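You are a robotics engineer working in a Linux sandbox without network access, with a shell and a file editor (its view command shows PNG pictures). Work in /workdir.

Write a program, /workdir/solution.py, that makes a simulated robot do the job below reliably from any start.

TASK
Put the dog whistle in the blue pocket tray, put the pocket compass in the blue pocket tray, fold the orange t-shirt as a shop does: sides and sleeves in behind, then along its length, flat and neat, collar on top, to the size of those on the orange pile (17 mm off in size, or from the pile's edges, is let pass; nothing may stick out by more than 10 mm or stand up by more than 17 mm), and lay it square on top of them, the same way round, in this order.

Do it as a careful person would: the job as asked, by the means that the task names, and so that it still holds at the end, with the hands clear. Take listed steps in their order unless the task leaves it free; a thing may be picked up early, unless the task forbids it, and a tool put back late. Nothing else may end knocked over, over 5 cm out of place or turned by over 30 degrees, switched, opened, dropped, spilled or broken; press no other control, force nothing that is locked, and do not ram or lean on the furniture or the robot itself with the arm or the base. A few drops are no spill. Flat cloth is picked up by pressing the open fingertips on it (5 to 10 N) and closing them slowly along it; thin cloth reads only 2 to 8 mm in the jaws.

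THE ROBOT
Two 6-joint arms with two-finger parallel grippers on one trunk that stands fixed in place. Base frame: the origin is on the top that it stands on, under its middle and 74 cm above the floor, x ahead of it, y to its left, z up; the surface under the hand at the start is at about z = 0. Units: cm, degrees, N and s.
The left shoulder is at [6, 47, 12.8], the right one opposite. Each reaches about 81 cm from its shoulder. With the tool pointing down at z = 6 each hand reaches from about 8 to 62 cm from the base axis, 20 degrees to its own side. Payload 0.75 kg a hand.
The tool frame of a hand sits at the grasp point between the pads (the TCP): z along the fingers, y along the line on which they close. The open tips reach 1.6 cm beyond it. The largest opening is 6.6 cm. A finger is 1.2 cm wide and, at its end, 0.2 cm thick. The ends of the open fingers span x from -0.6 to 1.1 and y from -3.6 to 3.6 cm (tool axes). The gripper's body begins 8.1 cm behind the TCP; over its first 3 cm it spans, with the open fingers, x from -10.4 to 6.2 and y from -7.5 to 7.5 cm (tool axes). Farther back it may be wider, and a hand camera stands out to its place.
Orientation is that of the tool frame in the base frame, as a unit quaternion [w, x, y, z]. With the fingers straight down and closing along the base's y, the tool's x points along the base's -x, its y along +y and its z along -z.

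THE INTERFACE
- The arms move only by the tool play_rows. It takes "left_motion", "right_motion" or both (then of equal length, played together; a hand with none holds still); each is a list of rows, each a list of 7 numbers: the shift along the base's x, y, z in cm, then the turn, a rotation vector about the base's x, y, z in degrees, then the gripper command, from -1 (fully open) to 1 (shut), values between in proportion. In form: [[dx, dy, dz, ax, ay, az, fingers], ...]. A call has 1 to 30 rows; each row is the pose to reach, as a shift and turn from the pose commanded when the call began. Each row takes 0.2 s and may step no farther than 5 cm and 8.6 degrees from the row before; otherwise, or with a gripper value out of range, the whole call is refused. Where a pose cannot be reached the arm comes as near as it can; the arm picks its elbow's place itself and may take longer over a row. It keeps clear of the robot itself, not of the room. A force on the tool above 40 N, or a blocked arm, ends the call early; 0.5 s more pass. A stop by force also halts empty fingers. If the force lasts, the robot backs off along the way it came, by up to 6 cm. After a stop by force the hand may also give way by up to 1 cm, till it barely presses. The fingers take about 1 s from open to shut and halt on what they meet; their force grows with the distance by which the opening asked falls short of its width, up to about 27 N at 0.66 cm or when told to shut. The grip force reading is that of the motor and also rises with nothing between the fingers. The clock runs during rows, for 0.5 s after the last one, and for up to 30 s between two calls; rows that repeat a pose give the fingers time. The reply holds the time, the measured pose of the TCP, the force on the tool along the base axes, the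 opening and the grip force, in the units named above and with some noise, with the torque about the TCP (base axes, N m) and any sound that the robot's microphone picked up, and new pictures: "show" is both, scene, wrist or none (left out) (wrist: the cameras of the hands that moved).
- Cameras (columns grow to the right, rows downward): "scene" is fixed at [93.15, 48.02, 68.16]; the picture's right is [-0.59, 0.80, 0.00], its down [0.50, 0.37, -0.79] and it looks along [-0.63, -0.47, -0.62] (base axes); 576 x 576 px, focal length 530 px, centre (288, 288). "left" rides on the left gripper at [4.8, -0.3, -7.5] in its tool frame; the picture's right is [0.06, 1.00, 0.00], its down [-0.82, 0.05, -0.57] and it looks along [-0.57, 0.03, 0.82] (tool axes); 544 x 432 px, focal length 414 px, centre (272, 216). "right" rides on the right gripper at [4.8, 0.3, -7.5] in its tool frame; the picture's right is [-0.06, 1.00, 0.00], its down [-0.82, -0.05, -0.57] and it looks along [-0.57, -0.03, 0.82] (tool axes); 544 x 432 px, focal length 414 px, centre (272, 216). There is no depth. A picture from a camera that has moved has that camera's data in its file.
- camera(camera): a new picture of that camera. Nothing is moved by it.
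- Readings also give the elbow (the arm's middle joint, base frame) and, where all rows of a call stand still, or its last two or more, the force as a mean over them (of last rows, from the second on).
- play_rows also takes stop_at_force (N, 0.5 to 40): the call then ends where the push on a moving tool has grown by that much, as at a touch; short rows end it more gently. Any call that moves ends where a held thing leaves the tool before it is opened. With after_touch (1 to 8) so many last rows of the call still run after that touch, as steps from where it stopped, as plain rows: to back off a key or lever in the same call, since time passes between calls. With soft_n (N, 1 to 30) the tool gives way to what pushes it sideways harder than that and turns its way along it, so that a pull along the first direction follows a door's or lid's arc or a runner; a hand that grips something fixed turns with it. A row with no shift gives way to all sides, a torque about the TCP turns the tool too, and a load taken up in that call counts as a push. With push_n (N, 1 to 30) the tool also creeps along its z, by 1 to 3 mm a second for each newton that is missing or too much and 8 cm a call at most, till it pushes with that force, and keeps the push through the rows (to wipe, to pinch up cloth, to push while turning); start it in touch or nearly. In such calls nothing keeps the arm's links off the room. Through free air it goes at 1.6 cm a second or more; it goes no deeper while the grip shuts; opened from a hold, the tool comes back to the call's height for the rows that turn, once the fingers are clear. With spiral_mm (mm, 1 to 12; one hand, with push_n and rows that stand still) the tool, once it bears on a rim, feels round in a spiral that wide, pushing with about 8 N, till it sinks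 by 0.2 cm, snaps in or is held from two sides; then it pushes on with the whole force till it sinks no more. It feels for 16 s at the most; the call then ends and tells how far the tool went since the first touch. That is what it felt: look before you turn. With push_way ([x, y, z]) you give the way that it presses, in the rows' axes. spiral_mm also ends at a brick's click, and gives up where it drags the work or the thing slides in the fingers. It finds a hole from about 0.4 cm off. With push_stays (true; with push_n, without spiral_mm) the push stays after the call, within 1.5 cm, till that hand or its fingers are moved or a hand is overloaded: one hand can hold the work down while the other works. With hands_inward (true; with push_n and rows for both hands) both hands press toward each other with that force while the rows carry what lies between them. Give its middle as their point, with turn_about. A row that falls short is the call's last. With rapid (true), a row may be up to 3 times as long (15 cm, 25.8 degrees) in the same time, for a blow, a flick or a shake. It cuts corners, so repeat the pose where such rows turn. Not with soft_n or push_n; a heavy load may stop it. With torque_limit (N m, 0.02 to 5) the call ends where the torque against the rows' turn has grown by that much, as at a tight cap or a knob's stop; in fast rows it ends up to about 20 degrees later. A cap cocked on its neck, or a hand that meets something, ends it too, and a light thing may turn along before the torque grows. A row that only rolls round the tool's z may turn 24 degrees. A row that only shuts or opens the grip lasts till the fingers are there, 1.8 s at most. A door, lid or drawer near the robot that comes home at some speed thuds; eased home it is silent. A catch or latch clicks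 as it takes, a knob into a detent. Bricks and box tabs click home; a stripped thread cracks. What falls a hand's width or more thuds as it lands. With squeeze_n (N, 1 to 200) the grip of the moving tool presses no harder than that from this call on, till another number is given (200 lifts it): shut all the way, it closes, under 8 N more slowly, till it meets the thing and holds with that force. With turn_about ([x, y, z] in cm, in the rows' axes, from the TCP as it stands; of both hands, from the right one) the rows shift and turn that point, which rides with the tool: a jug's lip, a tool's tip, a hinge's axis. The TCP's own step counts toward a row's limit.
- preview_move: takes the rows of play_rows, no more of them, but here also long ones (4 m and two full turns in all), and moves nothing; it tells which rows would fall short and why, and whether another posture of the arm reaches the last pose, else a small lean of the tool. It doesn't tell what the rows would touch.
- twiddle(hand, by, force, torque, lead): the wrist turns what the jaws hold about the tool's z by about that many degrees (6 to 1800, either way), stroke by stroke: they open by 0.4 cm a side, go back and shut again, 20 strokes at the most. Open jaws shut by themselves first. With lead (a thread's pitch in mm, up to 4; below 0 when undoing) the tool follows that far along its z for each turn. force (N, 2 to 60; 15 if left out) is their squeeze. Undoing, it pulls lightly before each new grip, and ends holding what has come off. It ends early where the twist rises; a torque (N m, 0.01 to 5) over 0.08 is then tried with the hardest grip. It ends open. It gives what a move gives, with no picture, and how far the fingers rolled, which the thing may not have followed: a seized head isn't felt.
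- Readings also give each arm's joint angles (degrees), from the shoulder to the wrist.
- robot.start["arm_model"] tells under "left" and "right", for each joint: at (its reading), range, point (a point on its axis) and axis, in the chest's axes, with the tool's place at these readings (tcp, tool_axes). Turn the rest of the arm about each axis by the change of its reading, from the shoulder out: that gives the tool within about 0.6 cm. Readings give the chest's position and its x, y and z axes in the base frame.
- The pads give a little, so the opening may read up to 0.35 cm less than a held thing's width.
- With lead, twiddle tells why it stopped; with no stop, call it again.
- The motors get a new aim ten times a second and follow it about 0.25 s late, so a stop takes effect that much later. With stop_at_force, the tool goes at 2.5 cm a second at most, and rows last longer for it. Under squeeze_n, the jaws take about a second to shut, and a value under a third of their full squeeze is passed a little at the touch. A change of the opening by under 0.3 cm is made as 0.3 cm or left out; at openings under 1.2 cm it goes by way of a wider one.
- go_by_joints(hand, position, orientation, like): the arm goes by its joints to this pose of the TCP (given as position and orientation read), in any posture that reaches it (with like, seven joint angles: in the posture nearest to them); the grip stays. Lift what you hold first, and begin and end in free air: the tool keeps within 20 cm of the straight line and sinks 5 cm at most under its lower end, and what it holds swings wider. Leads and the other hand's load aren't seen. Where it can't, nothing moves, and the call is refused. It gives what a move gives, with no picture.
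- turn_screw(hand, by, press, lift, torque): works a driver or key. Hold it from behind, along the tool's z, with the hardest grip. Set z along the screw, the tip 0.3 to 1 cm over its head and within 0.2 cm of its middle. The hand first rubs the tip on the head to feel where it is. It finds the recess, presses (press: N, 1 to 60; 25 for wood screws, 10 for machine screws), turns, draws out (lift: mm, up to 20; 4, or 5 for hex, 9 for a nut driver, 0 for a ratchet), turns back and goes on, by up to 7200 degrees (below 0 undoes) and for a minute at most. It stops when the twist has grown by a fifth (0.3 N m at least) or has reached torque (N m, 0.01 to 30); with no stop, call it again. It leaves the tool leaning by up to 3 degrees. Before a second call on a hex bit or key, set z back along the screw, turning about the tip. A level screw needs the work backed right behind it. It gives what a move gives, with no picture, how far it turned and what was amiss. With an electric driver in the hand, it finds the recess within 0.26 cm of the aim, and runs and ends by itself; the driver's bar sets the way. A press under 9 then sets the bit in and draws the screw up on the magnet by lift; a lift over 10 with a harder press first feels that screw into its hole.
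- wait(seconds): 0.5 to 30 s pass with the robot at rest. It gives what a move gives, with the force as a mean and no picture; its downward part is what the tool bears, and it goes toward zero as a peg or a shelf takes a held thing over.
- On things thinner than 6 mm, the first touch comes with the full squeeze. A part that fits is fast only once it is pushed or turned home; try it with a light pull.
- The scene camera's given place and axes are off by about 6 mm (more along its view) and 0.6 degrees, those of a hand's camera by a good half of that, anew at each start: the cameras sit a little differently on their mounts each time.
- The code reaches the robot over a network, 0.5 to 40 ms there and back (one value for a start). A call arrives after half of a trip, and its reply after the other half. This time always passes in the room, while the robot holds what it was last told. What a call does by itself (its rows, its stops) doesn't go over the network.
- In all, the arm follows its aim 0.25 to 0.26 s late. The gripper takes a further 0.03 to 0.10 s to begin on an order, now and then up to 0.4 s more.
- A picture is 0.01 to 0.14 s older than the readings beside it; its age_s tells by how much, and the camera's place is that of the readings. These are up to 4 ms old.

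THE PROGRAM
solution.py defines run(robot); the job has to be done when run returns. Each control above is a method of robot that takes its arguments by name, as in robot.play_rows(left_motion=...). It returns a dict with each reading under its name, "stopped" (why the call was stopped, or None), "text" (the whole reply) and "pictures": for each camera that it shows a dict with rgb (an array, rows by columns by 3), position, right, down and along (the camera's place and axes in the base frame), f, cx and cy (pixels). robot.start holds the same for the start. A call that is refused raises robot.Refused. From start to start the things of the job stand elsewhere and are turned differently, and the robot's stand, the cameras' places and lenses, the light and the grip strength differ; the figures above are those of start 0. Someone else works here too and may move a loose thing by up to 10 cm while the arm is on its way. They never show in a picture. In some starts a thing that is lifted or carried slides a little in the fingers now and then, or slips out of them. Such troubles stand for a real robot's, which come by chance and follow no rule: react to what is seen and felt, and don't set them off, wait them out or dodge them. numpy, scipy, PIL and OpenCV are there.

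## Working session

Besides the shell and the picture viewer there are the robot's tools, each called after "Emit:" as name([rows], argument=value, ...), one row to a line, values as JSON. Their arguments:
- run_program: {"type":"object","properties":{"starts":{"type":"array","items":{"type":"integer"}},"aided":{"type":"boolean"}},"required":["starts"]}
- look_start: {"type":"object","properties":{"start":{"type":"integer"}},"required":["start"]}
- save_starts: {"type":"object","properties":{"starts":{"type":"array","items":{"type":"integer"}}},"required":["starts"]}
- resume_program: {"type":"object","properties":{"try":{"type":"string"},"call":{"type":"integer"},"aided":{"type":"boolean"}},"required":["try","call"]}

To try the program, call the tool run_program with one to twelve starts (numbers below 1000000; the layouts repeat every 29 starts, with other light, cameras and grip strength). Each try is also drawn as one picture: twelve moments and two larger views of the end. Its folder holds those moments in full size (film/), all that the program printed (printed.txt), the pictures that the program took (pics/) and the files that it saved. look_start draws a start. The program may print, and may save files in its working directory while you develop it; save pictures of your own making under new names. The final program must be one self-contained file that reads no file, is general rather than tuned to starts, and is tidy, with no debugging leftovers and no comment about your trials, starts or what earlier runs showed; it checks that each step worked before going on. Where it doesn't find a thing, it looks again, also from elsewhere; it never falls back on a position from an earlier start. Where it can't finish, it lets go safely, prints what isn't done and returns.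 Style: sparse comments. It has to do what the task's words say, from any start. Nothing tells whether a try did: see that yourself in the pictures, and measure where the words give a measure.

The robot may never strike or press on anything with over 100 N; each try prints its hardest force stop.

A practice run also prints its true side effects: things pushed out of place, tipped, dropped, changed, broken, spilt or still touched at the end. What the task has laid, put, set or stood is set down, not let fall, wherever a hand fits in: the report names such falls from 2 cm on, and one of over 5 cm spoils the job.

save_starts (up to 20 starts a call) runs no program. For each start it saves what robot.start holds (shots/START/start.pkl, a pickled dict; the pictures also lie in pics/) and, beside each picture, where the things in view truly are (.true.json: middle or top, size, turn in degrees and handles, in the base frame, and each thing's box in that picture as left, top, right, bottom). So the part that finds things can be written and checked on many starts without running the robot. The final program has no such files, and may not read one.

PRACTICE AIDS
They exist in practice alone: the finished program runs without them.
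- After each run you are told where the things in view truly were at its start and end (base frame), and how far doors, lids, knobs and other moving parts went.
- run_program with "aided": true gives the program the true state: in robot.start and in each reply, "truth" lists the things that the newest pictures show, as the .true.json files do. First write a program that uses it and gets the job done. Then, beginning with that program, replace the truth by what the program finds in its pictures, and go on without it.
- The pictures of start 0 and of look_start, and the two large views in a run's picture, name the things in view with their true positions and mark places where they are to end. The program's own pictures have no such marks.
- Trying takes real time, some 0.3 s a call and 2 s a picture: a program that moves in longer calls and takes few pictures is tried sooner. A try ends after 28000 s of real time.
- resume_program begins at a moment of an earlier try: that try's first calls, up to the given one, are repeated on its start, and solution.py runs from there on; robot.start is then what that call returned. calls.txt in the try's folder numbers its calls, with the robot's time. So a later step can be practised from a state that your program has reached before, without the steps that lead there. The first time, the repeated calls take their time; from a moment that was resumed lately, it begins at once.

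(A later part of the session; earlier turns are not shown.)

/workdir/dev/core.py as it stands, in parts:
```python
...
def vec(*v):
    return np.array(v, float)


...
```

```bash
cd /workdir; ls; ls dev old/dev_020 tools; wc -l dev/*.py; diff old/dev_020/core.py dev/core.py
```

```text
dev
old
pics
runs
shots
solution.py
start0
tools
view
dev:
arms.py
cal.py
cloth.py
core.py
dev.py
fold.py
see.py
shirt.py
things.py

old/dev_020:
aid.py
arms.py
base.py
cal.py
cloth.py
cloth_014.py
cloth_019.py
cloth_old.py
core.py
dev.py
e1.py
e10.py
e11.py
e12.py
e13.py
e14.py
e15.py
e16.py
e2.py
e3.py
e4.py
e7.py
e8.py
e9.py
fold.py
fold_014.py
fold_019.py
fold_old.py
kin.py
see.py
shirt.py
things.py

tools:
ba.py
build.sh
bundles.py
camerr.py
final.py
fit.py
heap.py
heights.py
last.py
layouts.pkl
lib.py
mock.py
mock2.py
plans.py
rect.py
reg.py
sheet.py
shots.py
states.py
tail.py
tex.py
  126 dev/arms.py
  162 dev/cal.py
  315 dev/cloth.py
  212 dev/core.py
  110 dev/dev.py
  188 dev/fold.py
   85 dev/see.py
  131 dev/shirt.py
  214 dev/things.py
 1543 total
199c199
< def view_pose(hand, target, distance, near, slants=(0, 10, 20, 30)):
---
> def view_pose(hand, target, distance, near, slants=(0, 10, 20, 30), sides=(-40, 0, 40)):
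204c204
<         for side in (0,) if slant == 0 else (-40, 0, 40):
---
>         for side in (0,) if slant == 0 else sides:
213,218d212
< 
< 
< def tool_reading(reply, hand):
<     w, x, y, z = reply[hand + "_orientation"]
<     return vec(*reply[hand + "_position"]), Rot.from_quat([x, y, z, w]).as_matrix()
< 
```

```bash
cd /workdir; cat dev/core.py
```

```text
from dataclasses import dataclass, replace
from itertools import product

import cv2
import numpy as np
from scipy import ndimage, optimize
from scipy.spatial import cKDTree
from scipy.spatial.transform import Rotation as Rot

HANDS = ("left", "right")
SHOULDER = {"left": np.array([6.0, 47.0, 12.8]), "right": np.array([6.0, -47.0, 12.8])}
UP = np.array([0.0, 0.0, 1.0])
OPEN = 6.6


def vec(*v):
    return np.array(v, float)


def norm(v):
    return float(np.linalg.norm(v))


def unit(v):
    return np.asarray(v, float) / (norm(v) + 1e-12)


def cross(a, b):
    return vec(a[1] * b[2] - a[2] * b[1], a[2] * b[0] - a[0] * b[2], a[0] * b[1] - a[1] * b[0])


def angle(y, x):
    return float(np.degrees(np.arctan2(y, x)))


def heading(v):
    return angle(v[1], v[0])


def turned(rotvec):
    return cv2.Rodrigues(np.radians(np.asarray(rotvec, float)))[0]


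def turn_of(matrix):
    return np.degrees(cv2.Rodrigues(matrix)[0].ravel())


def along(deg):
    return vec(np.cos(np.radians(deg)), np.sin(np.radians(deg)))


def left_of(v):
    return vec(-v[1], v[0])


def wrap(a, period=360.0):
    return (a + period / 2) % period - period / 2


def at(p, z):
    return vec(p[0], p[1], z)


def bearing(hand, p):
    return heading(np.asarray(p)[:2] - SHOULDER[hand][:2])


@dataclass(frozen=True)
class Pose:
    """Fingers down with the camera facing `yaw`, then the tips leant by the vector `lean` (degrees)."""
    p: np.ndarray
    yaw: float
    lean: np.ndarray
    gap: float

    def axes(self):
        return turned((self.lean[1], -self.lean[0], 0)) @ turned((0, 0, self.yaw)) * (-1, 1, -1)

    def but(self, **changes):
        return replace(self, **changes)

    def to(self, p, z=None):
        return replace(self, p=np.asarray(p, float) if z is None else at(p, z))

    def up(self, dz):
        return self.to(self.p + dz * UP)

    def blend(self, other, t):
        return Pose(*(a + (b - a) * t for a, b in zip((self.p, self.yaw, self.lean, self.gap),
                                                      (other.p, other.yaw, other.lean, other.gap))))


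def apart(a, b):
    return max(norm(b.p - a.p), 0.55 * np.hypot(b.yaw - a.yaw, norm(b.lean - a.lean)))


def pose_from(hand, p, axes, gap):
    z = axes[:, 2]
    lean = unit(z[:2]) * angle(norm(z[:2]), -z[2])
    yaw = heading(turned((-lean[1], lean[0], 0)) @ -axes[:, 0])
    b = bearing(hand, p - 20 * z)
    return Pose(np.asarray(p, float), b + wrap(yaw - b), lean, gap)


def skeleton(hand, p, z):
    """Elbow, wrist, the shoulder's and elbow's axis, the forearm's direction and the wrist's hinge."""
    w = p - 20.0 * z - SHOULDER[hand]
    d, out = norm(w), unit(at(w, 0))
    upper = np.arctan2(w @ out, w[2]) - np.arccos(np.clip((d * d + 36.4) / (61.2 * d), -1, 1))
    elbow = 30.6 * (np.sin(upper) * out + np.cos(upper) * UP)
    fore = unit(w - elbow)
    return elbow, w, vec(-out[1], out[0], 0), fore, unit(cross(fore, z))


def joints(hand, pose):
    """Shoulder-to-wrist distance and the five joint angles after the waist."""
    _, y, z = pose.axes().T
    elbow, w, side, fore, hinge = skeleton(hand, pose.p, z)
    out = cross(side, UP)
    shoulder = angle(elbow @ out, elbow[2]) - 11.2
    return (norm(w), shoulder, angle(fore @ out, fore[2]) - shoulder, angle(cross(side, hinge) @ fore, side @ hinge),
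            angle(norm(cross(fore, z)), fore @ z), angle(cross(hinge, y) @ z, hinge @ y))


def posture(hand, pose):
    return vec(bearing(hand, pose.p - 20 * pose.axes()[:, 2]), *joints(hand, pose)[1:])


def bent(hand, p, axes, offsets):
    """Turn the six joints on by `offsets` from the posture that has the tool at p; gives the turn and the new p."""
    elbow, wrist, side, fore, hinge = skeleton(hand, p, axes[:, 2])
    total, p = np.eye(3), p - SHOULDER[hand]
    for axis, pivot, by in zip((axes[:, 2], hinge, fore, side, side, UP), (wrist, wrist, wrist, elbow, 0, 0), offsets[::-1]):
        step = turned(axis * by)
        total, p = step @ total, pivot + step @ (p - pivot)
    return total, p + SHOULDER[hand]


BALLS = np.array([(0, 0, -3), (-7, 0, -12), (0, -4, -11), (0, 4, -11), (4, 0, -9), (-2, 0, -16)])
RADII = np.r_[4, 4.5, 4.5, 4.5, 3.5, 5, [4] * 10]
BODY = np.array([(-10.4, 0, -8.1), (6.2, 0, -8.1), *product((-2, 2), (-7.5, 7.5), [-8.1])])


def bulk(hand, pose):
    """The centres of balls that cover the hand and the arm."""
    axes = pose.axes()
    elbow, wrist = skeleton(hand, pose.p, axes[:, 2])[:2]
    arm = np.vstack([wrist + np.outer(np.arange(6) / 5, elbow - wrist), np.outer(np.arange(4) / 3, elbow)])
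    return np.vstack([pose.p + BALLS @ axes.T, SHOULDER[hand] + arm])


def cramp(hand, pose):
    """How much nearer than it should the hand comes to the trunk, and to its own arm's base."""
    balls = bulk(hand, pose)
    base = np.minimum(RADII[:6] + 9 - np.hypot(*(balls[:6] - SHOULDER[hand]).T[:2]), 21 - balls[:6, 2])
    return (RADII + 3 - np.hypot(*balls.T[:2])).max(), base.max()


def strain(hand, pose):
    """Zero or less where the arm takes the pose with some room to spare."""
    d, shoulder, elbow, twist, bend, roll = joints(hand, pose)
    axes = pose.axes()
    overhang = norm((pose.p - 20 * axes[:, 2] - SHOULDER[hand])[:2])
    lowest = pose.p[2] + (BODY @ axes[2]).min()
    return max(4 * max(cramp(hand, pose)), 4 * (d - 58.5), shoulder - 64, -95 - shoulder, elbow - 160, abs(twist) - 85,
               bend - 116, 12 - bend, abs(roll) - 164, 4 * (9 - overhang), 4 * (1.2 - lowest))


def room(poses):
    """The clearance between the two arms."""
    a, b = (bulk(h, poses[h]) for h in HANDS)
    return (np.linalg.norm(a[:, None] - b, axis=-1) - RADII[:, None] - RADII).min()


def eased(hand, pose, most=80.0):
    """The pose with the least further lean, outward or inward, that the arm can take."""
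    if strain(hand, pose) <= 0:
        return pose
    out = along(bearing(hand, pose.p))
    best = (np.inf, pose)
    for extra in sorted(np.arange(-40, most, 2.0), key=abs):
        tried = pose.but(lean=pose.lean + extra * out)
        s = strain(hand, tried)
        if s <= 0:
            return tried
        best = min(best, (s, tried), key=lambda b: b[0])
    return best[1]


def facing(hand, p, yaw=None, gap=OPEN, lean=(0.0, 0.0), period=360.0):
    b = bearing(hand, p)
    return eased(hand, Pose(np.asarray(p, float), b if yaw is None else b + wrap(yaw - b, period), vec(*lean), gap))


LENS = vec(4.8, 0, -7.5)
SIGHT = unit(vec(-0.53, 0, 0.85))


def view_pose(hand, target, distance, near, slants=(0, 10, 20, 30), sides=(-40, 0, 40)):
    """A pose from which the hand's camera looks at target, as steeply and as close to `near` as can be."""
    best = (np.inf, None)
    b = bearing(hand, target)
    for slant in slants:
        for side in (0,) if slant == 0 else sides:
            ray = at(np.sin(np.radians(slant)) * along(b + side), -np.cos(np.radians(slant)))
            base = turned(unit(cross(SIGHT, ray)) * angle(norm(cross(SIGHT, ray)), SIGHT @ ray))
            for spin in range(0, 360, 15):
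                axes = turned(spin * ray) @ base
                pose = pose_from(hand, at(target, 0) - distance * ray - axes @ LENS, axes, OPEN)
                cost = 20 * max(0, strain(hand, pose)) + slant + 0.05 * abs(pose.yaw - near.yaw) + 0.2 * abs(joints(hand, pose)[3])
                best = min(best, (cost, pose), key=lambda c: c[0])
    return best[1]
```

```bash
cd /workdir; cat >> dev/core.py <<'EOF'


def tool_reading(reply, hand):
    w, x, y, z = reply[hand + "_orientation"]
    return vec(*reply[hand + "_position"]), Rot.from_quat([x, y, z, w]).as_matrix()
EOF
diff old/dev_020/core.py dev/core.py; cat dev/cal.py dev/arms.py
```

```text
199c199
< def view_pose(hand, target, distance, near, slants=(0, 10, 20, 30)):
---
> def view_pose(hand, target, distance, near, slants=(0, 10, 20, 30), sides=(-40, 0, 40)):
204c204
<         for side in (0,) if slant == 0 else (-40, 0, 40):
---
>         for side in (0,) if slant == 0 else sides:
218d217
< 

CELL = 0.25
CORNER = vec(-10, -75)
GRID = CORNER + CELL * np.stack(np.mgrid[:320, :600], -1)


def blur(image, sigma):
    return cv2.GaussianBlur(np.asarray(image, np.float32), (0, 0), sigma)


def disc(radius):
    return cv2.getStructuringElement(cv2.MORPH_ELLIPSE, (2 * radius + 1,) * 2)


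def grown(mask, by):
    return (cv2.dilate if by > 0 else cv2.erode)(mask.astype(np.uint8), disc(abs(by))) > 0


@dataclass(frozen=True)
class Camera:
    p: np.ndarray
    axes: np.ndarray
    f: float
    centre: np.ndarray

    def pixel(self, points, z=None):
        if z is not None:
            points = np.concatenate([points, np.full(np.shape(points)[:-1] + (1,), z)], -1)
        q = (points - self.p) @ self.axes
        return self.centre + self.f * q[..., :2] / np.maximum(q[..., 2:], 1e-3)

    def ground(self, pixels, z=0.0):
        ray = (np.asarray(pixels) - self.centre) / self.f @ self.axes[:, :2].T + self.axes[:, 2]
        return self.p[:2] + ray[..., :2] * (z - self.p[2]) / np.minimum(ray[..., 2:], -1e-3)

    def plan(self, image, z=0.0):
        """The image laid on the table's grid, as if all in it were at height z."""
        u = np.clip(self.pixel(GRID, z), -9, 9999).astype(np.float32)
        return cv2.remap(np.asarray(image, np.float32), u[..., 0], u[..., 1], cv2.INTER_LINEAR)


class Shot:
    def __init__(self, name, reply):
        pic = reply["pictures"][name]
        self.name, self.rgb = name, np.asarray(pic["rgb"])
        self.given = Camera(vec(*pic["position"]), np.array([pic["right"], pic["down"], pic["along"]], float).T,
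                            pic["f"], vec(pic["cx"], pic["cy"]) - 0.5)
        self.cam = self.given
        self.tool = tool_reading(reply, name) if name in HANDS else None
        light = np.log(blur(self.rgb, 1.2) + 4)
        self.grey = light.mean(-1)
        self.tint = light[..., ::2] - light[..., 1:2]
        spot = self.given.ground(np.stack(np.mgrid[:self.rgb.shape[0], :self.rgb.shape[1]][::-1], -1))
        likely = (np.abs(spot - (25, 0)) < (25, 50)).all(-1) & (np.abs(self.tint).max(-1) < 0.3) & (self.grey > 4.1)
        if likely.sum() > 500:
            self.tint -= np.median(self.tint[likely], 0)
        self.grey -= np.median(self.grey[likely]) if likely.sum() > 500 else 5.0

    def bare(self):
        smooth = np.hypot(*np.gradient(blur(self.grey, 1.5))) < 0.012
        return grown((np.linalg.norm(self.tint, axis=-1) < 0.06) & (np.abs(self.grey) < 0.35) & smooth, -3)

    def orange(self):
        red, blue = np.moveaxis(self.tint, -1, 0)
        sure = grown(grown((red > 0.48) & (blue < -0.25) & (red > -0.38 * blue) & (self.grey > -1.7), -1), 1)
        return sure | (grown(sure, 3) & (red - blue > 0.62) & (blue < -0.15))

    def printed(self):
        red, blue = np.moveaxis(self.tint, -1, 0)
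        return grown(grown((red < 0.4) & (blue < -0.25) & (self.grey < -0.65) & (self.grey > -1.5), -1), 1)

    def cloth(self):
        orange = self.orange()
        return ndimage.binary_fill_holes(ndimage.binary_propagation(orange, mask=orange | grown(self.printed(), 1) & grown(orange, 14)))

    def blue(self):
        return grown(grown((self.tint[..., 1] - self.tint[..., 0] > 0.55) & (self.tint[..., 1] > 0.2), -2), 2)

    def brass(self):
        return (self.tint[..., 1] < -0.4) & (self.tint[..., 0] < -0.36 * self.tint[..., 1])

    def dark(self):
        return (self.grey < -0.45) & (self.tint[..., 1] > -0.25) & ~grown(self.orange() | self.blue(), 2)

    def hidden(self):
        """Fingers and arms: whatever is dark and runs out of the picture, and the picture's rim."""
        rim = np.pad(np.zeros(np.subtract(self.grey.shape, 2), bool), 1, constant_values=True)
        black = (self.grey < -1.35) & ~grown(self.orange() | self.blue(), 2)
        parts = ndimage.label((self.dark() & (self.grey < -0.7)) | black | rim)[0]
        return grown(parts == parts[0, 0], 4)


class Calibration:
    """Joint offsets and camera mounts, found by making the table's grain agree between pictures."""
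    SLOT = {"scene": slice(0, 6), "left": slice(6, 18), "right": slice(18, 30)}
    SPREAD = vec(*[0.5] * 6, *[1, 0.5, 0.5, 3, 1.5, 2.5, 0.22, 0.22, 0.22, 0.25, 0.25, 0.25] * 2)

    def __init__(self):
        self.errors = np.zeros(30)
        self.doubt = np.diag(self.SPREAD ** 2)

    def offsets(self, hand):
        return self.errors[self.SLOT[hand]][:6]

    def camera(self, shot, errors=None):
        e, cam = (self.errors if errors is None else errors)[self.SLOT[shot.name]], shot.given
        if shot.tool is None:
            return replace(cam, p=cam.p + e[:3], axes=turned(e[3:]) @ cam.axes)
        p, axes = shot.tool
        turn, tip = bent(shot.name, p, axes, e[:6])
        return replace(cam, p=tip + turn @ (cam.p - p + axes @ e[6:9]), axes=turn @ turned(axes @ e[9:]) @ cam.axes)

    def grain(self, shot):
        cam = self.camera(shot)
        mask = (cam.plan(shot.bare()) > 0.99).astype(np.float32)
        grey = cam.plan(blur(shot.grey, max(0.3, 0.4 * CELL * cam.f / cam.p[2]))) * mask
        fine, coarse = (blur(grey, s / CELL) / (blur(mask, s / CELL) + 1e-6) for s in (0.35, 1.5))
        mask = grown(mask, -3).astype(np.float32)
        band = (fine - coarse) * mask
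        spread = np.sqrt(blur(band ** 2, 3 / CELL) / (blur(mask, 3 / CELL) + 1e-6))
        return np.clip(band / (spread + 5e-4), -2.5, 2.5), mask

    @staticmethod
    def matches(first, second, half, reach):
        (a, mask_a), (b, mask_b) = first, second
        shared = cv2.blur(mask_a * mask_b, (2 * half + 1,) * 2)
        edge, found = half + reach, []
        for i, j in edge + (half + 4) * np.argwhere(shared[edge:-edge:half + 4, edge:-edge:half + 4] > 0.65):
            near, far = np.s_[i - half:i + half + 1, j - half:j + half + 1], np.s_[i - edge:i + edge + 1, j - edge:j + edge + 1]
            both, power_a, power_b = (cv2.matchTemplate(big, small, cv2.TM_CCORR) for big, small in (
                (b[far], a[near]), (mask_b[far], a[near] ** 2), (b[far] ** 2, mask_a[near])))
            score = both / np.sqrt(np.maximum(power_a * power_b, (1.2 * half) ** 4))
            p, q = np.unravel_index(score.argmax(), score.shape)
            if score[p, q] > 0.5 and 0 < min(p, q) and max(p, q) < 2 * reach:
                peak = [0.5 * (s[0] - s[2]) / (s[0] - 2 * s[1] + s[2]) for s in (score[p - 1:p + 2, q], score[p, q - 1:q + 2])]
                found.append((GRID[i, j], GRID[i, j] + CELL * (vec(p, q) - reach + peak)))
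        return np.array(found)

    def fit(self, shots):
        for half, reach, scales in ((22, 24, (4, 2, 1)), (20, 14, (1, 0.5)), (16, 6, (0.4, 0.2)), (16, 3, (0.2, 0.15))):
            cams, grains = [self.camera(s) for s in shots], [self.grain(s) for s in shots]
            pairs = [(i, j, self.matches(grains[i], grains[j], half, reach)) for i in range(len(shots)) for j in range(i)]
            pairs = [(i, j, cams[i].pixel(m[:, 0], 0), cams[j].pixel(m[:, 1], 0)) for i, j, m in pairs if len(m)]
            if not pairs:
                return

            def misfit(errors):
                now = [self.camera(s, errors) for s in shots]
                return np.vstack([now[i].ground(u) - now[j].ground(v) for i, j, u, v in pairs])

            for scale in np.repeat(scales, 2):
                off = misfit(self.errors)
                weight = np.repeat(1 / (1.5 * scale * (1 + (off ** 2).sum(1) / (2 * scale) ** 2)), 2)
                slope = np.stack([(misfit(self.errors + d) - off).ravel() * weight for d in 1e-3 * np.eye(30)], 1) * 1e3
                self.doubt = np.linalg.inv(slope.T @ slope + np.diag(self.SPREAD ** -2))
                self.errors = self.errors - self.doubt @ (slope.T @ (off.ravel() * weight) + self.errors / self.SPREAD ** 2)

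    def tip_doubt(self, hand):
        pose = facing(hand, vec(32, 0.2 * SHOULDER[hand][1], 1))
        slope = np.stack([bent(hand, pose.p, pose.axes(), d)[1] - pose.p for d in np.eye(6)], 1)
        return np.sqrt(np.trace(slope @ self.doubt[self.SLOT[hand], self.SLOT[hand]][:6, :6] @ slope.T))


class Unfinished(Exception):
    """The job can't be carried on."""


class Mishap(Exception):
    """A step has gone wrong and can be tried again."""


class Arms:
    """Takes true poses and makes up for joint offsets, friction and sag."""
    FRICTION = vec(0.2, 0.8, 0.45, 0, 0, 0)
    SAG = vec(0, 1.5, 0, 0, 0, 0)

    def __init__(self, robot):
        self.robot, self.last, self.settled = robot, robot.start, True
        self.cal, self.obstacles = Calibration(), {}
        self.way = {h: np.zeros(6) for h in HANDS}
        self.trim = {h: np.zeros(3) for h in HANDS}
        self.aim = {h: self.read(h, min(OPEN, self.gap(h))) for h in HANDS}
        self.sent = {h: self.order(h, self.aim[h]) for h in HANDS}

    def gap(self, hand):
        return self.last[hand + "_grip_width"]

    def read(self, hand, gap=0.0):
        p, axes = tool_reading(self.last, hand)
        turn, p = bent(hand, p, axes, self.cal.offsets(hand))
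        return pose_from(hand, p, turn @ axes, gap)

    def order(self, hand, pose):
        axes = pose.axes()
        turn, p = bent(hand, pose.p, axes, self.FRICTION * self.way[hand] - self.SAG - self.cal.offsets(hand))
        return p + self.trim[hand], turn @ axes

    def calibrate(self, shots):
        before = {h: self.read(h) for h in HANDS}
        self.cal.fit(shots)
        for h, old in before.items():
            new = self.read(h, self.aim[h].gap)
            self.aim[h] = new.to(new.p + self.aim[h].p - old.p)
        for shot in shots:
            shot.cam = self.cal.camera(shot)

    def path(self, legs, pace):
        hands = [h for h in HANDS if any(h in leg for leg in legs)]
        now, rows = {h: self.aim[h] for h in hands}, []
        for leg in legs:
            goal = {h: leg.get(h, now[h]) for h in hands}
            n = max(leg.get("rows", 1), *(int(np.ceil(apart(now[h], goal[h]) / leg.get("pace", pace))) for h in hands))
            between = [{h: now[h].blend(goal[h], i / n) for h in hands} for i in range(1, n)]
            rows += [{h: eased(h, q) if strain(h, q) > 2 else q for h, q in row.items()} for row in between] + [goal]
            now = goal
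        return rows

    def orders(self, poses, most):
        """Commands for the poses, with more put in wherever a step would be too long."""
        was, sent, rows = dict(self.aim), dict(self.sent), []
        for row in poses:
            for h, q in row.items():
                self.way[h] = np.clip(self.way[h] + posture(h, q) - posture(h, was[h]), -1, 1)
            new = {h: self.order(h, q) for h, q in row.items()}
            steps = {h: (new[h][0] - sent[h][0], turn_of(new[h][1] @ sent[h][1].T)) for h in row}
            n = 1 + int(max(max(norm(shift) / 4.95, norm(turn) / 8.5) for shift, turn in steps.values()) / most)
            rows += [{h: (sent[h][0] + shift * i / n, turned(turn * i / n) @ sent[h][1], row[h].gap)
                      for h, (shift, turn) in steps.items()} for i in range(1, n + 1)]
            was, sent = row, new
        return rows

    def play(self, rows, options):
        motions = {h + "_motion": [[*map(float, p - self.sent[h][0]), *map(float, turn_of(axes @ self.sent[h][1].T)),
                                    float(np.clip(1 - 2 * gap / OPEN, -1, 1))] for p, axes, gap in (row[h] for row in rows)]
                   for h in rows[0]}
        try:
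            self.last, self.settled = self.robot.play_rows(**motions, **options), False
        except self.robot.Refused as refusal:
            self.aim = {h: self.read(h, self.aim[h].gap) for h in HANDS}
            raise Mishap(f"a move was refused ({refusal})")
        self.sent.update({h: order[:2] for h, order in rows[-1].items()})
        return not (self.last["stopped"] or "out of reach" in self.last["text"])

    def move(self, *legs, pace=4.0, **options):
        """Each leg maps hands to poses and may set its own "pace" (cm a row) or least number of "rows"."""
        poses = self.path(legs, pace)
        if min(room({**self.aim, **row}) for row in poses) < min(0.5, room(self.aim) - 0.5):
            raise Mishap("the arms would meet")
        rapid = max(leg.get("pace", pace) for leg in legs) > 5
        rows = self.orders(poses, 3 if rapid else 1)
        if rapid:
            options["rapid"] = True
        done = all(self.play(rows[i:i + 30], options) for i in range(0, len(rows), 30))
        for h, pose in poses[-1].items():
            now = self.read(h, pose.gap)
            self.aim[h] = pose if done else now
            if self.last["stopped"]:
                self.sent[h] = tool_reading(self.last, h)
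            elif "push_n" in options:
                self.aim[h] = self.aim[h].to(now.p)
                p, axes = self.order(h, self.aim[h])
                self.sent[h] = p + 0.6 * axes[:, 2], axes
            elif not done:
                self.sent[h] = self.order(h, now)
            elif pose.p[2] > 4.5:
                self.trim[h] += np.clip(0.4 * (pose.p - now.p), -0.5, 0.5)
        if not done and "stop_at_force" not in options and max(apart(self.aim[h], q) for h, q in poses[-1].items()) > 2.5:
            raise Mishap("an arm was stopped")

    def settle(self, hands, within=0.3, axes=(1, 1, 1)):
        for _ in range(3):
            off = {h: (self.aim[h].p - self.read(h).p) * axes for h in hands}
            if max(map(norm, off.values())) < within:
                return
            for h in hands:
                self.trim[h] += np.clip(off[h], -1.2, 1.2)
            self.play(self.orders([{h: self.aim[h] for h in hands}], 1), {})

    def go(self, *legs):
        self.move(*legs, pace=9.0)

    def look(self, name):
        if not self.settled:
            self.last, self.settled = self.robot.wait(seconds=0.5), True
        shot = Shot(name, {**self.last, **self.robot.camera(camera=name)})
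        shot.cam = self.cal.camera(shot)
        return shot
```

```bash
cd /workdir; cat dev/see.py dev/things.py
```

```text
def pieces(mask, least=1):
    labels, count = ndimage.label(mask)
    sizes = np.bincount(labels.ravel(), minlength=count + 1)
    return [labels == i for i in np.argsort(-sizes) if i and sizes[i] >= least]


def filled(mask):
    hull = np.zeros(mask.shape, np.uint8)
    cv2.fillConvexPoly(hull, cv2.convexHull(cv2.findNonZero(mask.astype(np.uint8))), 1)
    return hull > 0


def footprint(shot, mask, height):
    """The table cells under an upright thing of this height with this silhouette."""
    return (shot.cam.plan(mask, 0.1 * height) > 0.5) & (shot.cam.plan(mask, 0.9 * height) > 0.5)


@dataclass(frozen=True)
class Box:
    centre: np.ndarray
    axis: np.ndarray
    size: np.ndarray

    def local(self, points):
        return (points - self.centre) @ np.array([self.axis, left_of(self.axis)]).T

    def point(self, ahead, aside):
        return self.centre + ahead * self.axis + aside * left_of(self.axis)

    def outside(self, points):
        return (np.abs(self.local(points)) - self.size / 2).max(-1)


def box_round(points):
    centre, size, turn = cv2.minAreaRect(np.float32(points))
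    return Box(vec(*centre), along(turn + 90 * (size[1] > size[0])), vec(max(size), min(size)))


def sightings(shot, kind):
    """Footprints of all that is wholly in view and looks like a thing of this kind."""
    if kind == "whistle":
        mask, height, areas = shot.dark() & (np.abs(shot.tint).max(-1) < 0.3), 1.8, (2.5, 13)
    elif kind == "compass":
        mask, height, areas = grown(grown(shot.brass() | ((shot.grey > 0.2) & grown(shot.brass(), 12)), 2), -2), 1.8, (11, 27)
    else:
        mask, height, areas = grown(grown(shot.blue(), 4), -4), 2.8, (110, 210)
    hidden, cloth, found = shot.hidden(), grown(shot.orange(), 4), []
    for piece in pieces(mask, 25)[:12]:
        if (piece & hidden).sum() > 0.012 * piece.sum() or (kind != "tray" and (piece & cloth).sum() > 0.2 * piece.sum()):
            continue
        cells = footprint(shot, piece if kind == "whistle" else filled(piece), height)
        if areas[0] < cells.sum() * CELL ** 2 < areas[1] and box_round(GRID[cells]).size[0] < 2.2 * areas[1] ** 0.5:
            found.append(cells)
    return found


def middle(cells):
    return GRID[cells].mean(0)


def agreed(shots, kind, table):
    """The sighting that most others agree with."""
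    found = [c for s in shots for c in sightings(s, kind) if table.holds(middle(c))]
    if not found:
        return None
    spots = np.array([middle(c) for c in found])
    return found[int(np.argmax([np.exp(-np.linalg.norm(spots - p, axis=1) / 2).sum() for p in spots]))]


class Table:
    def __init__(self, shots):
        bare = sum(s.cam.plan(grown(s.bare(), 3)) for s in shots)
        other = sum(s.cam.plan(~(grown(s.bare(), 6) | s.hidden() | s.orange() | s.blue())) for s in shots)
        score = np.cumsum((bare - other)[:, np.abs(GRID[0, :, 1]) < 45].sum(1))
        self.edge = GRID[int(score.argmax()), 0, 0]

    def holds(self, p):
        return -6 < p[0] < self.edge and abs(p[1]) < 70 and norm(p) > 7


def orange_cells(shots, z):
    seen = sum(s.cam.plan(~s.hidden(), z) for s in shots)
    return sum(s.cam.plan(s.cloth() & ~s.hidden(), z) for s in shots) > 0.6 * np.maximum(seen, 1)



PARKED = {"left": vec(24, 42, 32), "right": vec(24, -40, 32)}
CARRY = 3.9
TRAY_TOP = 2.8


def other(hand):
    return HANDS[hand == "left"]


def parked(*hands):
    return {h: facing(h, PARKED[h]) for h in hands}


def above(hand, pose, height):
    return eased(hand, pose.up(height))


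def raised(arms, hands, z):
    return {h: above(h, arms.aim[h], max(0, z - arms.aim[h].p[2])) for h in hands}


def survey(arms, hand, target, distance=60):
    arms.go(raised(arms, [hand], 16), {hand: view_pose(hand, target, distance, arms.aim[hand])})
    return arms.look(hand)


def first_look(arms):
    """Pictures from many postures, for the calibration and for finding the things."""
    shots = [Shot(name, arms.robot.start) for name in arms.robot.start["pictures"]]
    rng = np.random.default_rng(0)
    stations = [((22, 17, 20), 70), ((42, 17, 22), -100), ((30, 16, 24), -10)]
    for attempt in range(3):
        for (x, y, z), roll in stations:
            spots = {h: vec(x, y * side, z) for h, side in zip(HANDS, (1, -1))}
            arms.go({h: facing(h, p, bearing(h, p) + roll * np.sign(p[1])) for h, p in spots.items()})
            shots += [arms.look(h) for h in HANDS]
        if attempt == 0:
            arms.go({h: view_pose(h, vec(30, 30 * side), 58, arms.aim[h]) for h, side in zip(HANDS, (1, -1))})
            shots += [arms.look(name) for name in (*HANDS, "scene")]
            for h in HANDS:
                shots.append(survey(arms, h, vec(34, 0), 56))
                arms.go(parked(h))
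        arms.calibrate(shots)
        if max(arms.cal.tip_doubt(h) for h in HANDS) < 0.35:
            break
        stations = [(rng.uniform((18, 15, 18), (42, 20, 30)), rng.uniform(-100, 100)) for _ in range(3)]
    return shots


def search(arms, kind, table):
    for spot in ((36, -8), (36, -34), (46, -20), (24, 10), (46, 12), (46, -46), (16, -12)):
        cells = agreed([survey(arms, "right", vec(*spot), 52)], kind, table)
        if cells is not None:
            return cells
    raise Unfinished(f"the {kind} is not to be seen")


def close_look(arms, kind, guess, table):
    """Looks at the thing from near by, and searches for it if it has gone."""
    for _ in range(3):
        if guess is None:
            guess = middle(search(arms, kind, table))
        for distance in (42, 52) if kind == "tray" else (27, 38):
            shot = survey(arms, "right", guess, distance)
            found = [c for c in sightings(shot, kind) if table.holds(middle(c))]
            if found:
                return shot, min(found, key=lambda c: norm(middle(c) - guess))
        guess = None
    raise Unfinished(f"the {kind} is not to be seen from near by")


def square_lean(hand, p, yaw, gap):
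    """The pose with the least lean that keeps both fingertips at one height."""
    poses = [Pose(p, yaw, lean * along(yaw), gap) for lean in sorted(range(-28, 49, 2), key=abs)]
    return min(poses, key=lambda q: max(0, strain(hand, q)))


def clutter(shot, cells):
    """The places of whatever else lies round a thing."""
    busy = shot.cam.plan((shot.dark() | shot.brass() | shot.blue() | shot.orange()) & ~shot.hidden(), 1.0) > 0.5
    return np.vstack([GRID[busy & ~grown(cells, 5)], vec(-99, 0)])


def grasp_for(hand, shot, cells):
    depth = blur(ndimage.distance_transform_edt(cells), 1)
    centre = GRID[depth > depth.max() - 0.5].mean(0)
    own, others = GRID[cells] - centre, clutter(shot, cells) - centre
    best = (np.inf, None)
    for roll in range(-90, 91, 10):
        yaw = bearing(hand, centre) + roll
        across = left_of(along(yaw))
        span = (own @ across)[np.abs(own @ along(yaw)) < 1.1]
        gap = min(OPEN, np.ptp(span) + 2.4)
        pose = square_lean(hand, at(centre, 1.9), yaw, gap)
        crowd = ((np.abs(others @ along(yaw)) < 1.6) & (np.abs(others @ across) < gap / 2 + 1.2)).sum()
        cost = np.ptp(span) + 0.1 * crowd + max(0, strain(hand, pose)) + 0.03 * norm(pose.lean) + 0.003 * abs(roll)
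        best = min(best, (cost, pose), key=lambda b: b[0])
    return best[1]


def check_thing(arms, hand):
    if arms.gap(hand) < 0.25:
        raise Mishap("the hand is empty")


def pick_up(arms, hand, pose):
    arms.go(raised(arms, [hand], 14), {hand: above(hand, pose, 7)}, {hand: pose.up(2.6), "pace": 3})
    arms.settle([hand], 0.25, (1, 1, 0))
    arms.move({hand: pose, "rows": 2})
    arms.settle([hand], 0.3)
    shut = pose.but(gap=0)
    arms.move({hand: shut}, {hand: shut.up(CARRY), "rows": 2})
    check_thing(arms, hand)


def set_down(arms, hand, pose, pile):
    """Carries the thing low over the table, round the pile, and lowers it to the pose."""
    start = arms.aim[hand]
    end = pose.to(pose.p, start.p[2])

    def cost(via):
        line = np.vstack([np.linspace(start.p, via.p, 12), np.linspace(via.p, end.p, 12)])[:, :2]
        return (norm(via.p - start.p) + norm(end.p - via.p) + 0.1 * norm(via.p - (start.p + end.p) / 2)
                + 2 * np.maximum(0, 6 - pile.outside(line)).sum() + 5 * max(0, strain(hand, via)))

    via = min((eased(hand, end.to((start.p + end.p) / 2 + at(shift, 0))) for shift in product(range(-12, 13, 3), repeat=2)), key=cost)
    arms.move({hand: via})
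    arms.settle([hand], 0.4, (0, 0, 1))
    check_thing(arms, hand)
    arms.move({hand: end})
    arms.settle([hand], 0.3, (1, 1, 0))
    check_thing(arms, hand)
    arms.move({hand: pose, "rows": 3})
    arms.settle([hand], 0.4)
    loose = pose.but(gap=min(OPEN, arms.gap(hand) + 1.2))
    arms.move({hand: loose, "rows": 2}, {hand: above(hand, loose, 9)})


def place_in_tray(grasp, cells, width, tray, end):
    """The pose that has the held thing, and room for the fingers, at one end of the tray."""
    best = (np.inf, None)
    for turn in range(-170, 171, 10):
        spin = turned((0, 0, turn))[:2, :2]
        lean = spin @ grasp.lean * min(1, 24 / (norm(grasp.lean) + 1e-6))
        fingers = np.outer((-1, 1), left_of(along(grasp.yaw))) * (width / 2 + 1.5)
        local = tray.local(np.vstack([GRID[cells] - grasp.p[:2], fingers]) @ spin.T + tray.centre)
        low, high = local.min(0), local.max(0)
        spot = tray.point(*(vec(end * tray.size[0] * 0.21, 0) - (low + high) / 2))
        pose = Pose(at(spot, grasp.p[2] + 0.5), grasp.yaw + turn, lean, 0)
        cost = (high - low)[0] + 2 * max(0, (high - low)[1] - tray.size[1] + 2) + max(0, strain("right", pose))
        best = min(best, (cost + 0.02 * abs(wrap(pose.yaw - bearing("right", spot))), pose), key=lambda b: b[0])
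    return best[1]


def bring_nearer(arms, shot, cells, pile):
    """The left hand moves a thing that the right one can't reach; gives its new place."""
    grasp, others = grasp_for("left", shot, cells), clutter(shot, cells)
    poses = [grasp.but(p=at(spot, grasp.p[2]), gap=0) for spot in product(range(24, 50, 3), range(-9, 13, 3))]
    pose = min(poses, key=lambda q: max(0, strain("left", q)) + max(0, norm(q.p - SHOULDER["right"]) - 60) + 0.1 * norm(q.p - grasp.p)
               + 3 * max(0, 7 - np.linalg.norm(others - q.p[:2], axis=1).min()))
    arms.go(parked("right"))
    pick_up(arms, "left", grasp)
    set_down(arms, "left", pose, pile)
    arms.go(parked("left"))
    return pose.p[:2]


def in_tray(shot, kind, tray):
    plain = np.abs(shot.tint).max(-1) < 0.25
    rim = plain & (shot.grey < -0.45) if kind == "whistle" else shot.brass()
    body = rim if kind == "whistle" else rim | (plain & (shot.grey > -0.1))
    beyond = tray.outside(GRID)
    inside = (shot.cam.plan(grown(body, -1), 1.5) > 0.5) & (beyond < 0)
    joined = ndimage.binary_propagation(inside, mask=inside | (shot.cam.plan(rim, 2.5) > 0.5))
    return inside.sum() * CELL ** 2 > (1.2 if kind == "whistle" else 7) and (joined & (beyond > 0.6)).sum() * CELL ** 2 < 0.6


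def see_tray(arms, guess, table):
    shot, cells = close_look(arms, "tray", guess, table)
    tray = box_round(GRID[cells])
    return shot, replace(tray, axis=tray.axis * np.sign(tray.axis @ vec(0.2, 1)))


def open_hands(arms):
    """Lowers a thing that is still held, lets go and lifts both hands."""
    for h in HANDS:
        pose = arms.aim[h]
        if pose.gap == 0 and arms.gap(h) > 0.25 and pose.p[2] < 8:
            arms.move({h: pose.to(pose.p, 2.2), "rows": 3}, stop_at_force=20)
        arms.move({h: arms.aim[h].but(gap=min(OPEN, max(pose.gap, arms.gap(h) + 1.2))), "rows": 2})
        arms.go(raised(arms, [h], 16))
    arms.go(parked("left"))


def stow(arms, kind, end, guess, tray, table, pile):
    """Puts a thing at one end of the tray; gives the tray as it was last seen."""
    for _ in range(7):
        try:
            shot, cells = close_look(arms, kind, guess, table)
            guess, grasp = middle(cells), grasp_for("right", shot, cells)
            if strain("right", grasp) > max(0, strain("left", grasp_for("left", shot, cells))):
                guess = bring_nearer(arms, shot, cells, pile)
                continue
            pick_up(arms, "right", grasp)
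            set_down(arms, "right", place_in_tray(grasp, cells, arms.gap("right"), tray, end), pile)
        except Mishap:
            guess = arms.aim["right"].p[:2] if arms.aim["right"].p[2] < 12 else guess
            open_hands(arms)
        shot, tray = see_tray(arms, tray.centre, table)
        if in_tray(shot, kind, tray):
            return tray
    raise Unfinished(f"the {kind} could not be put in the tray")
```

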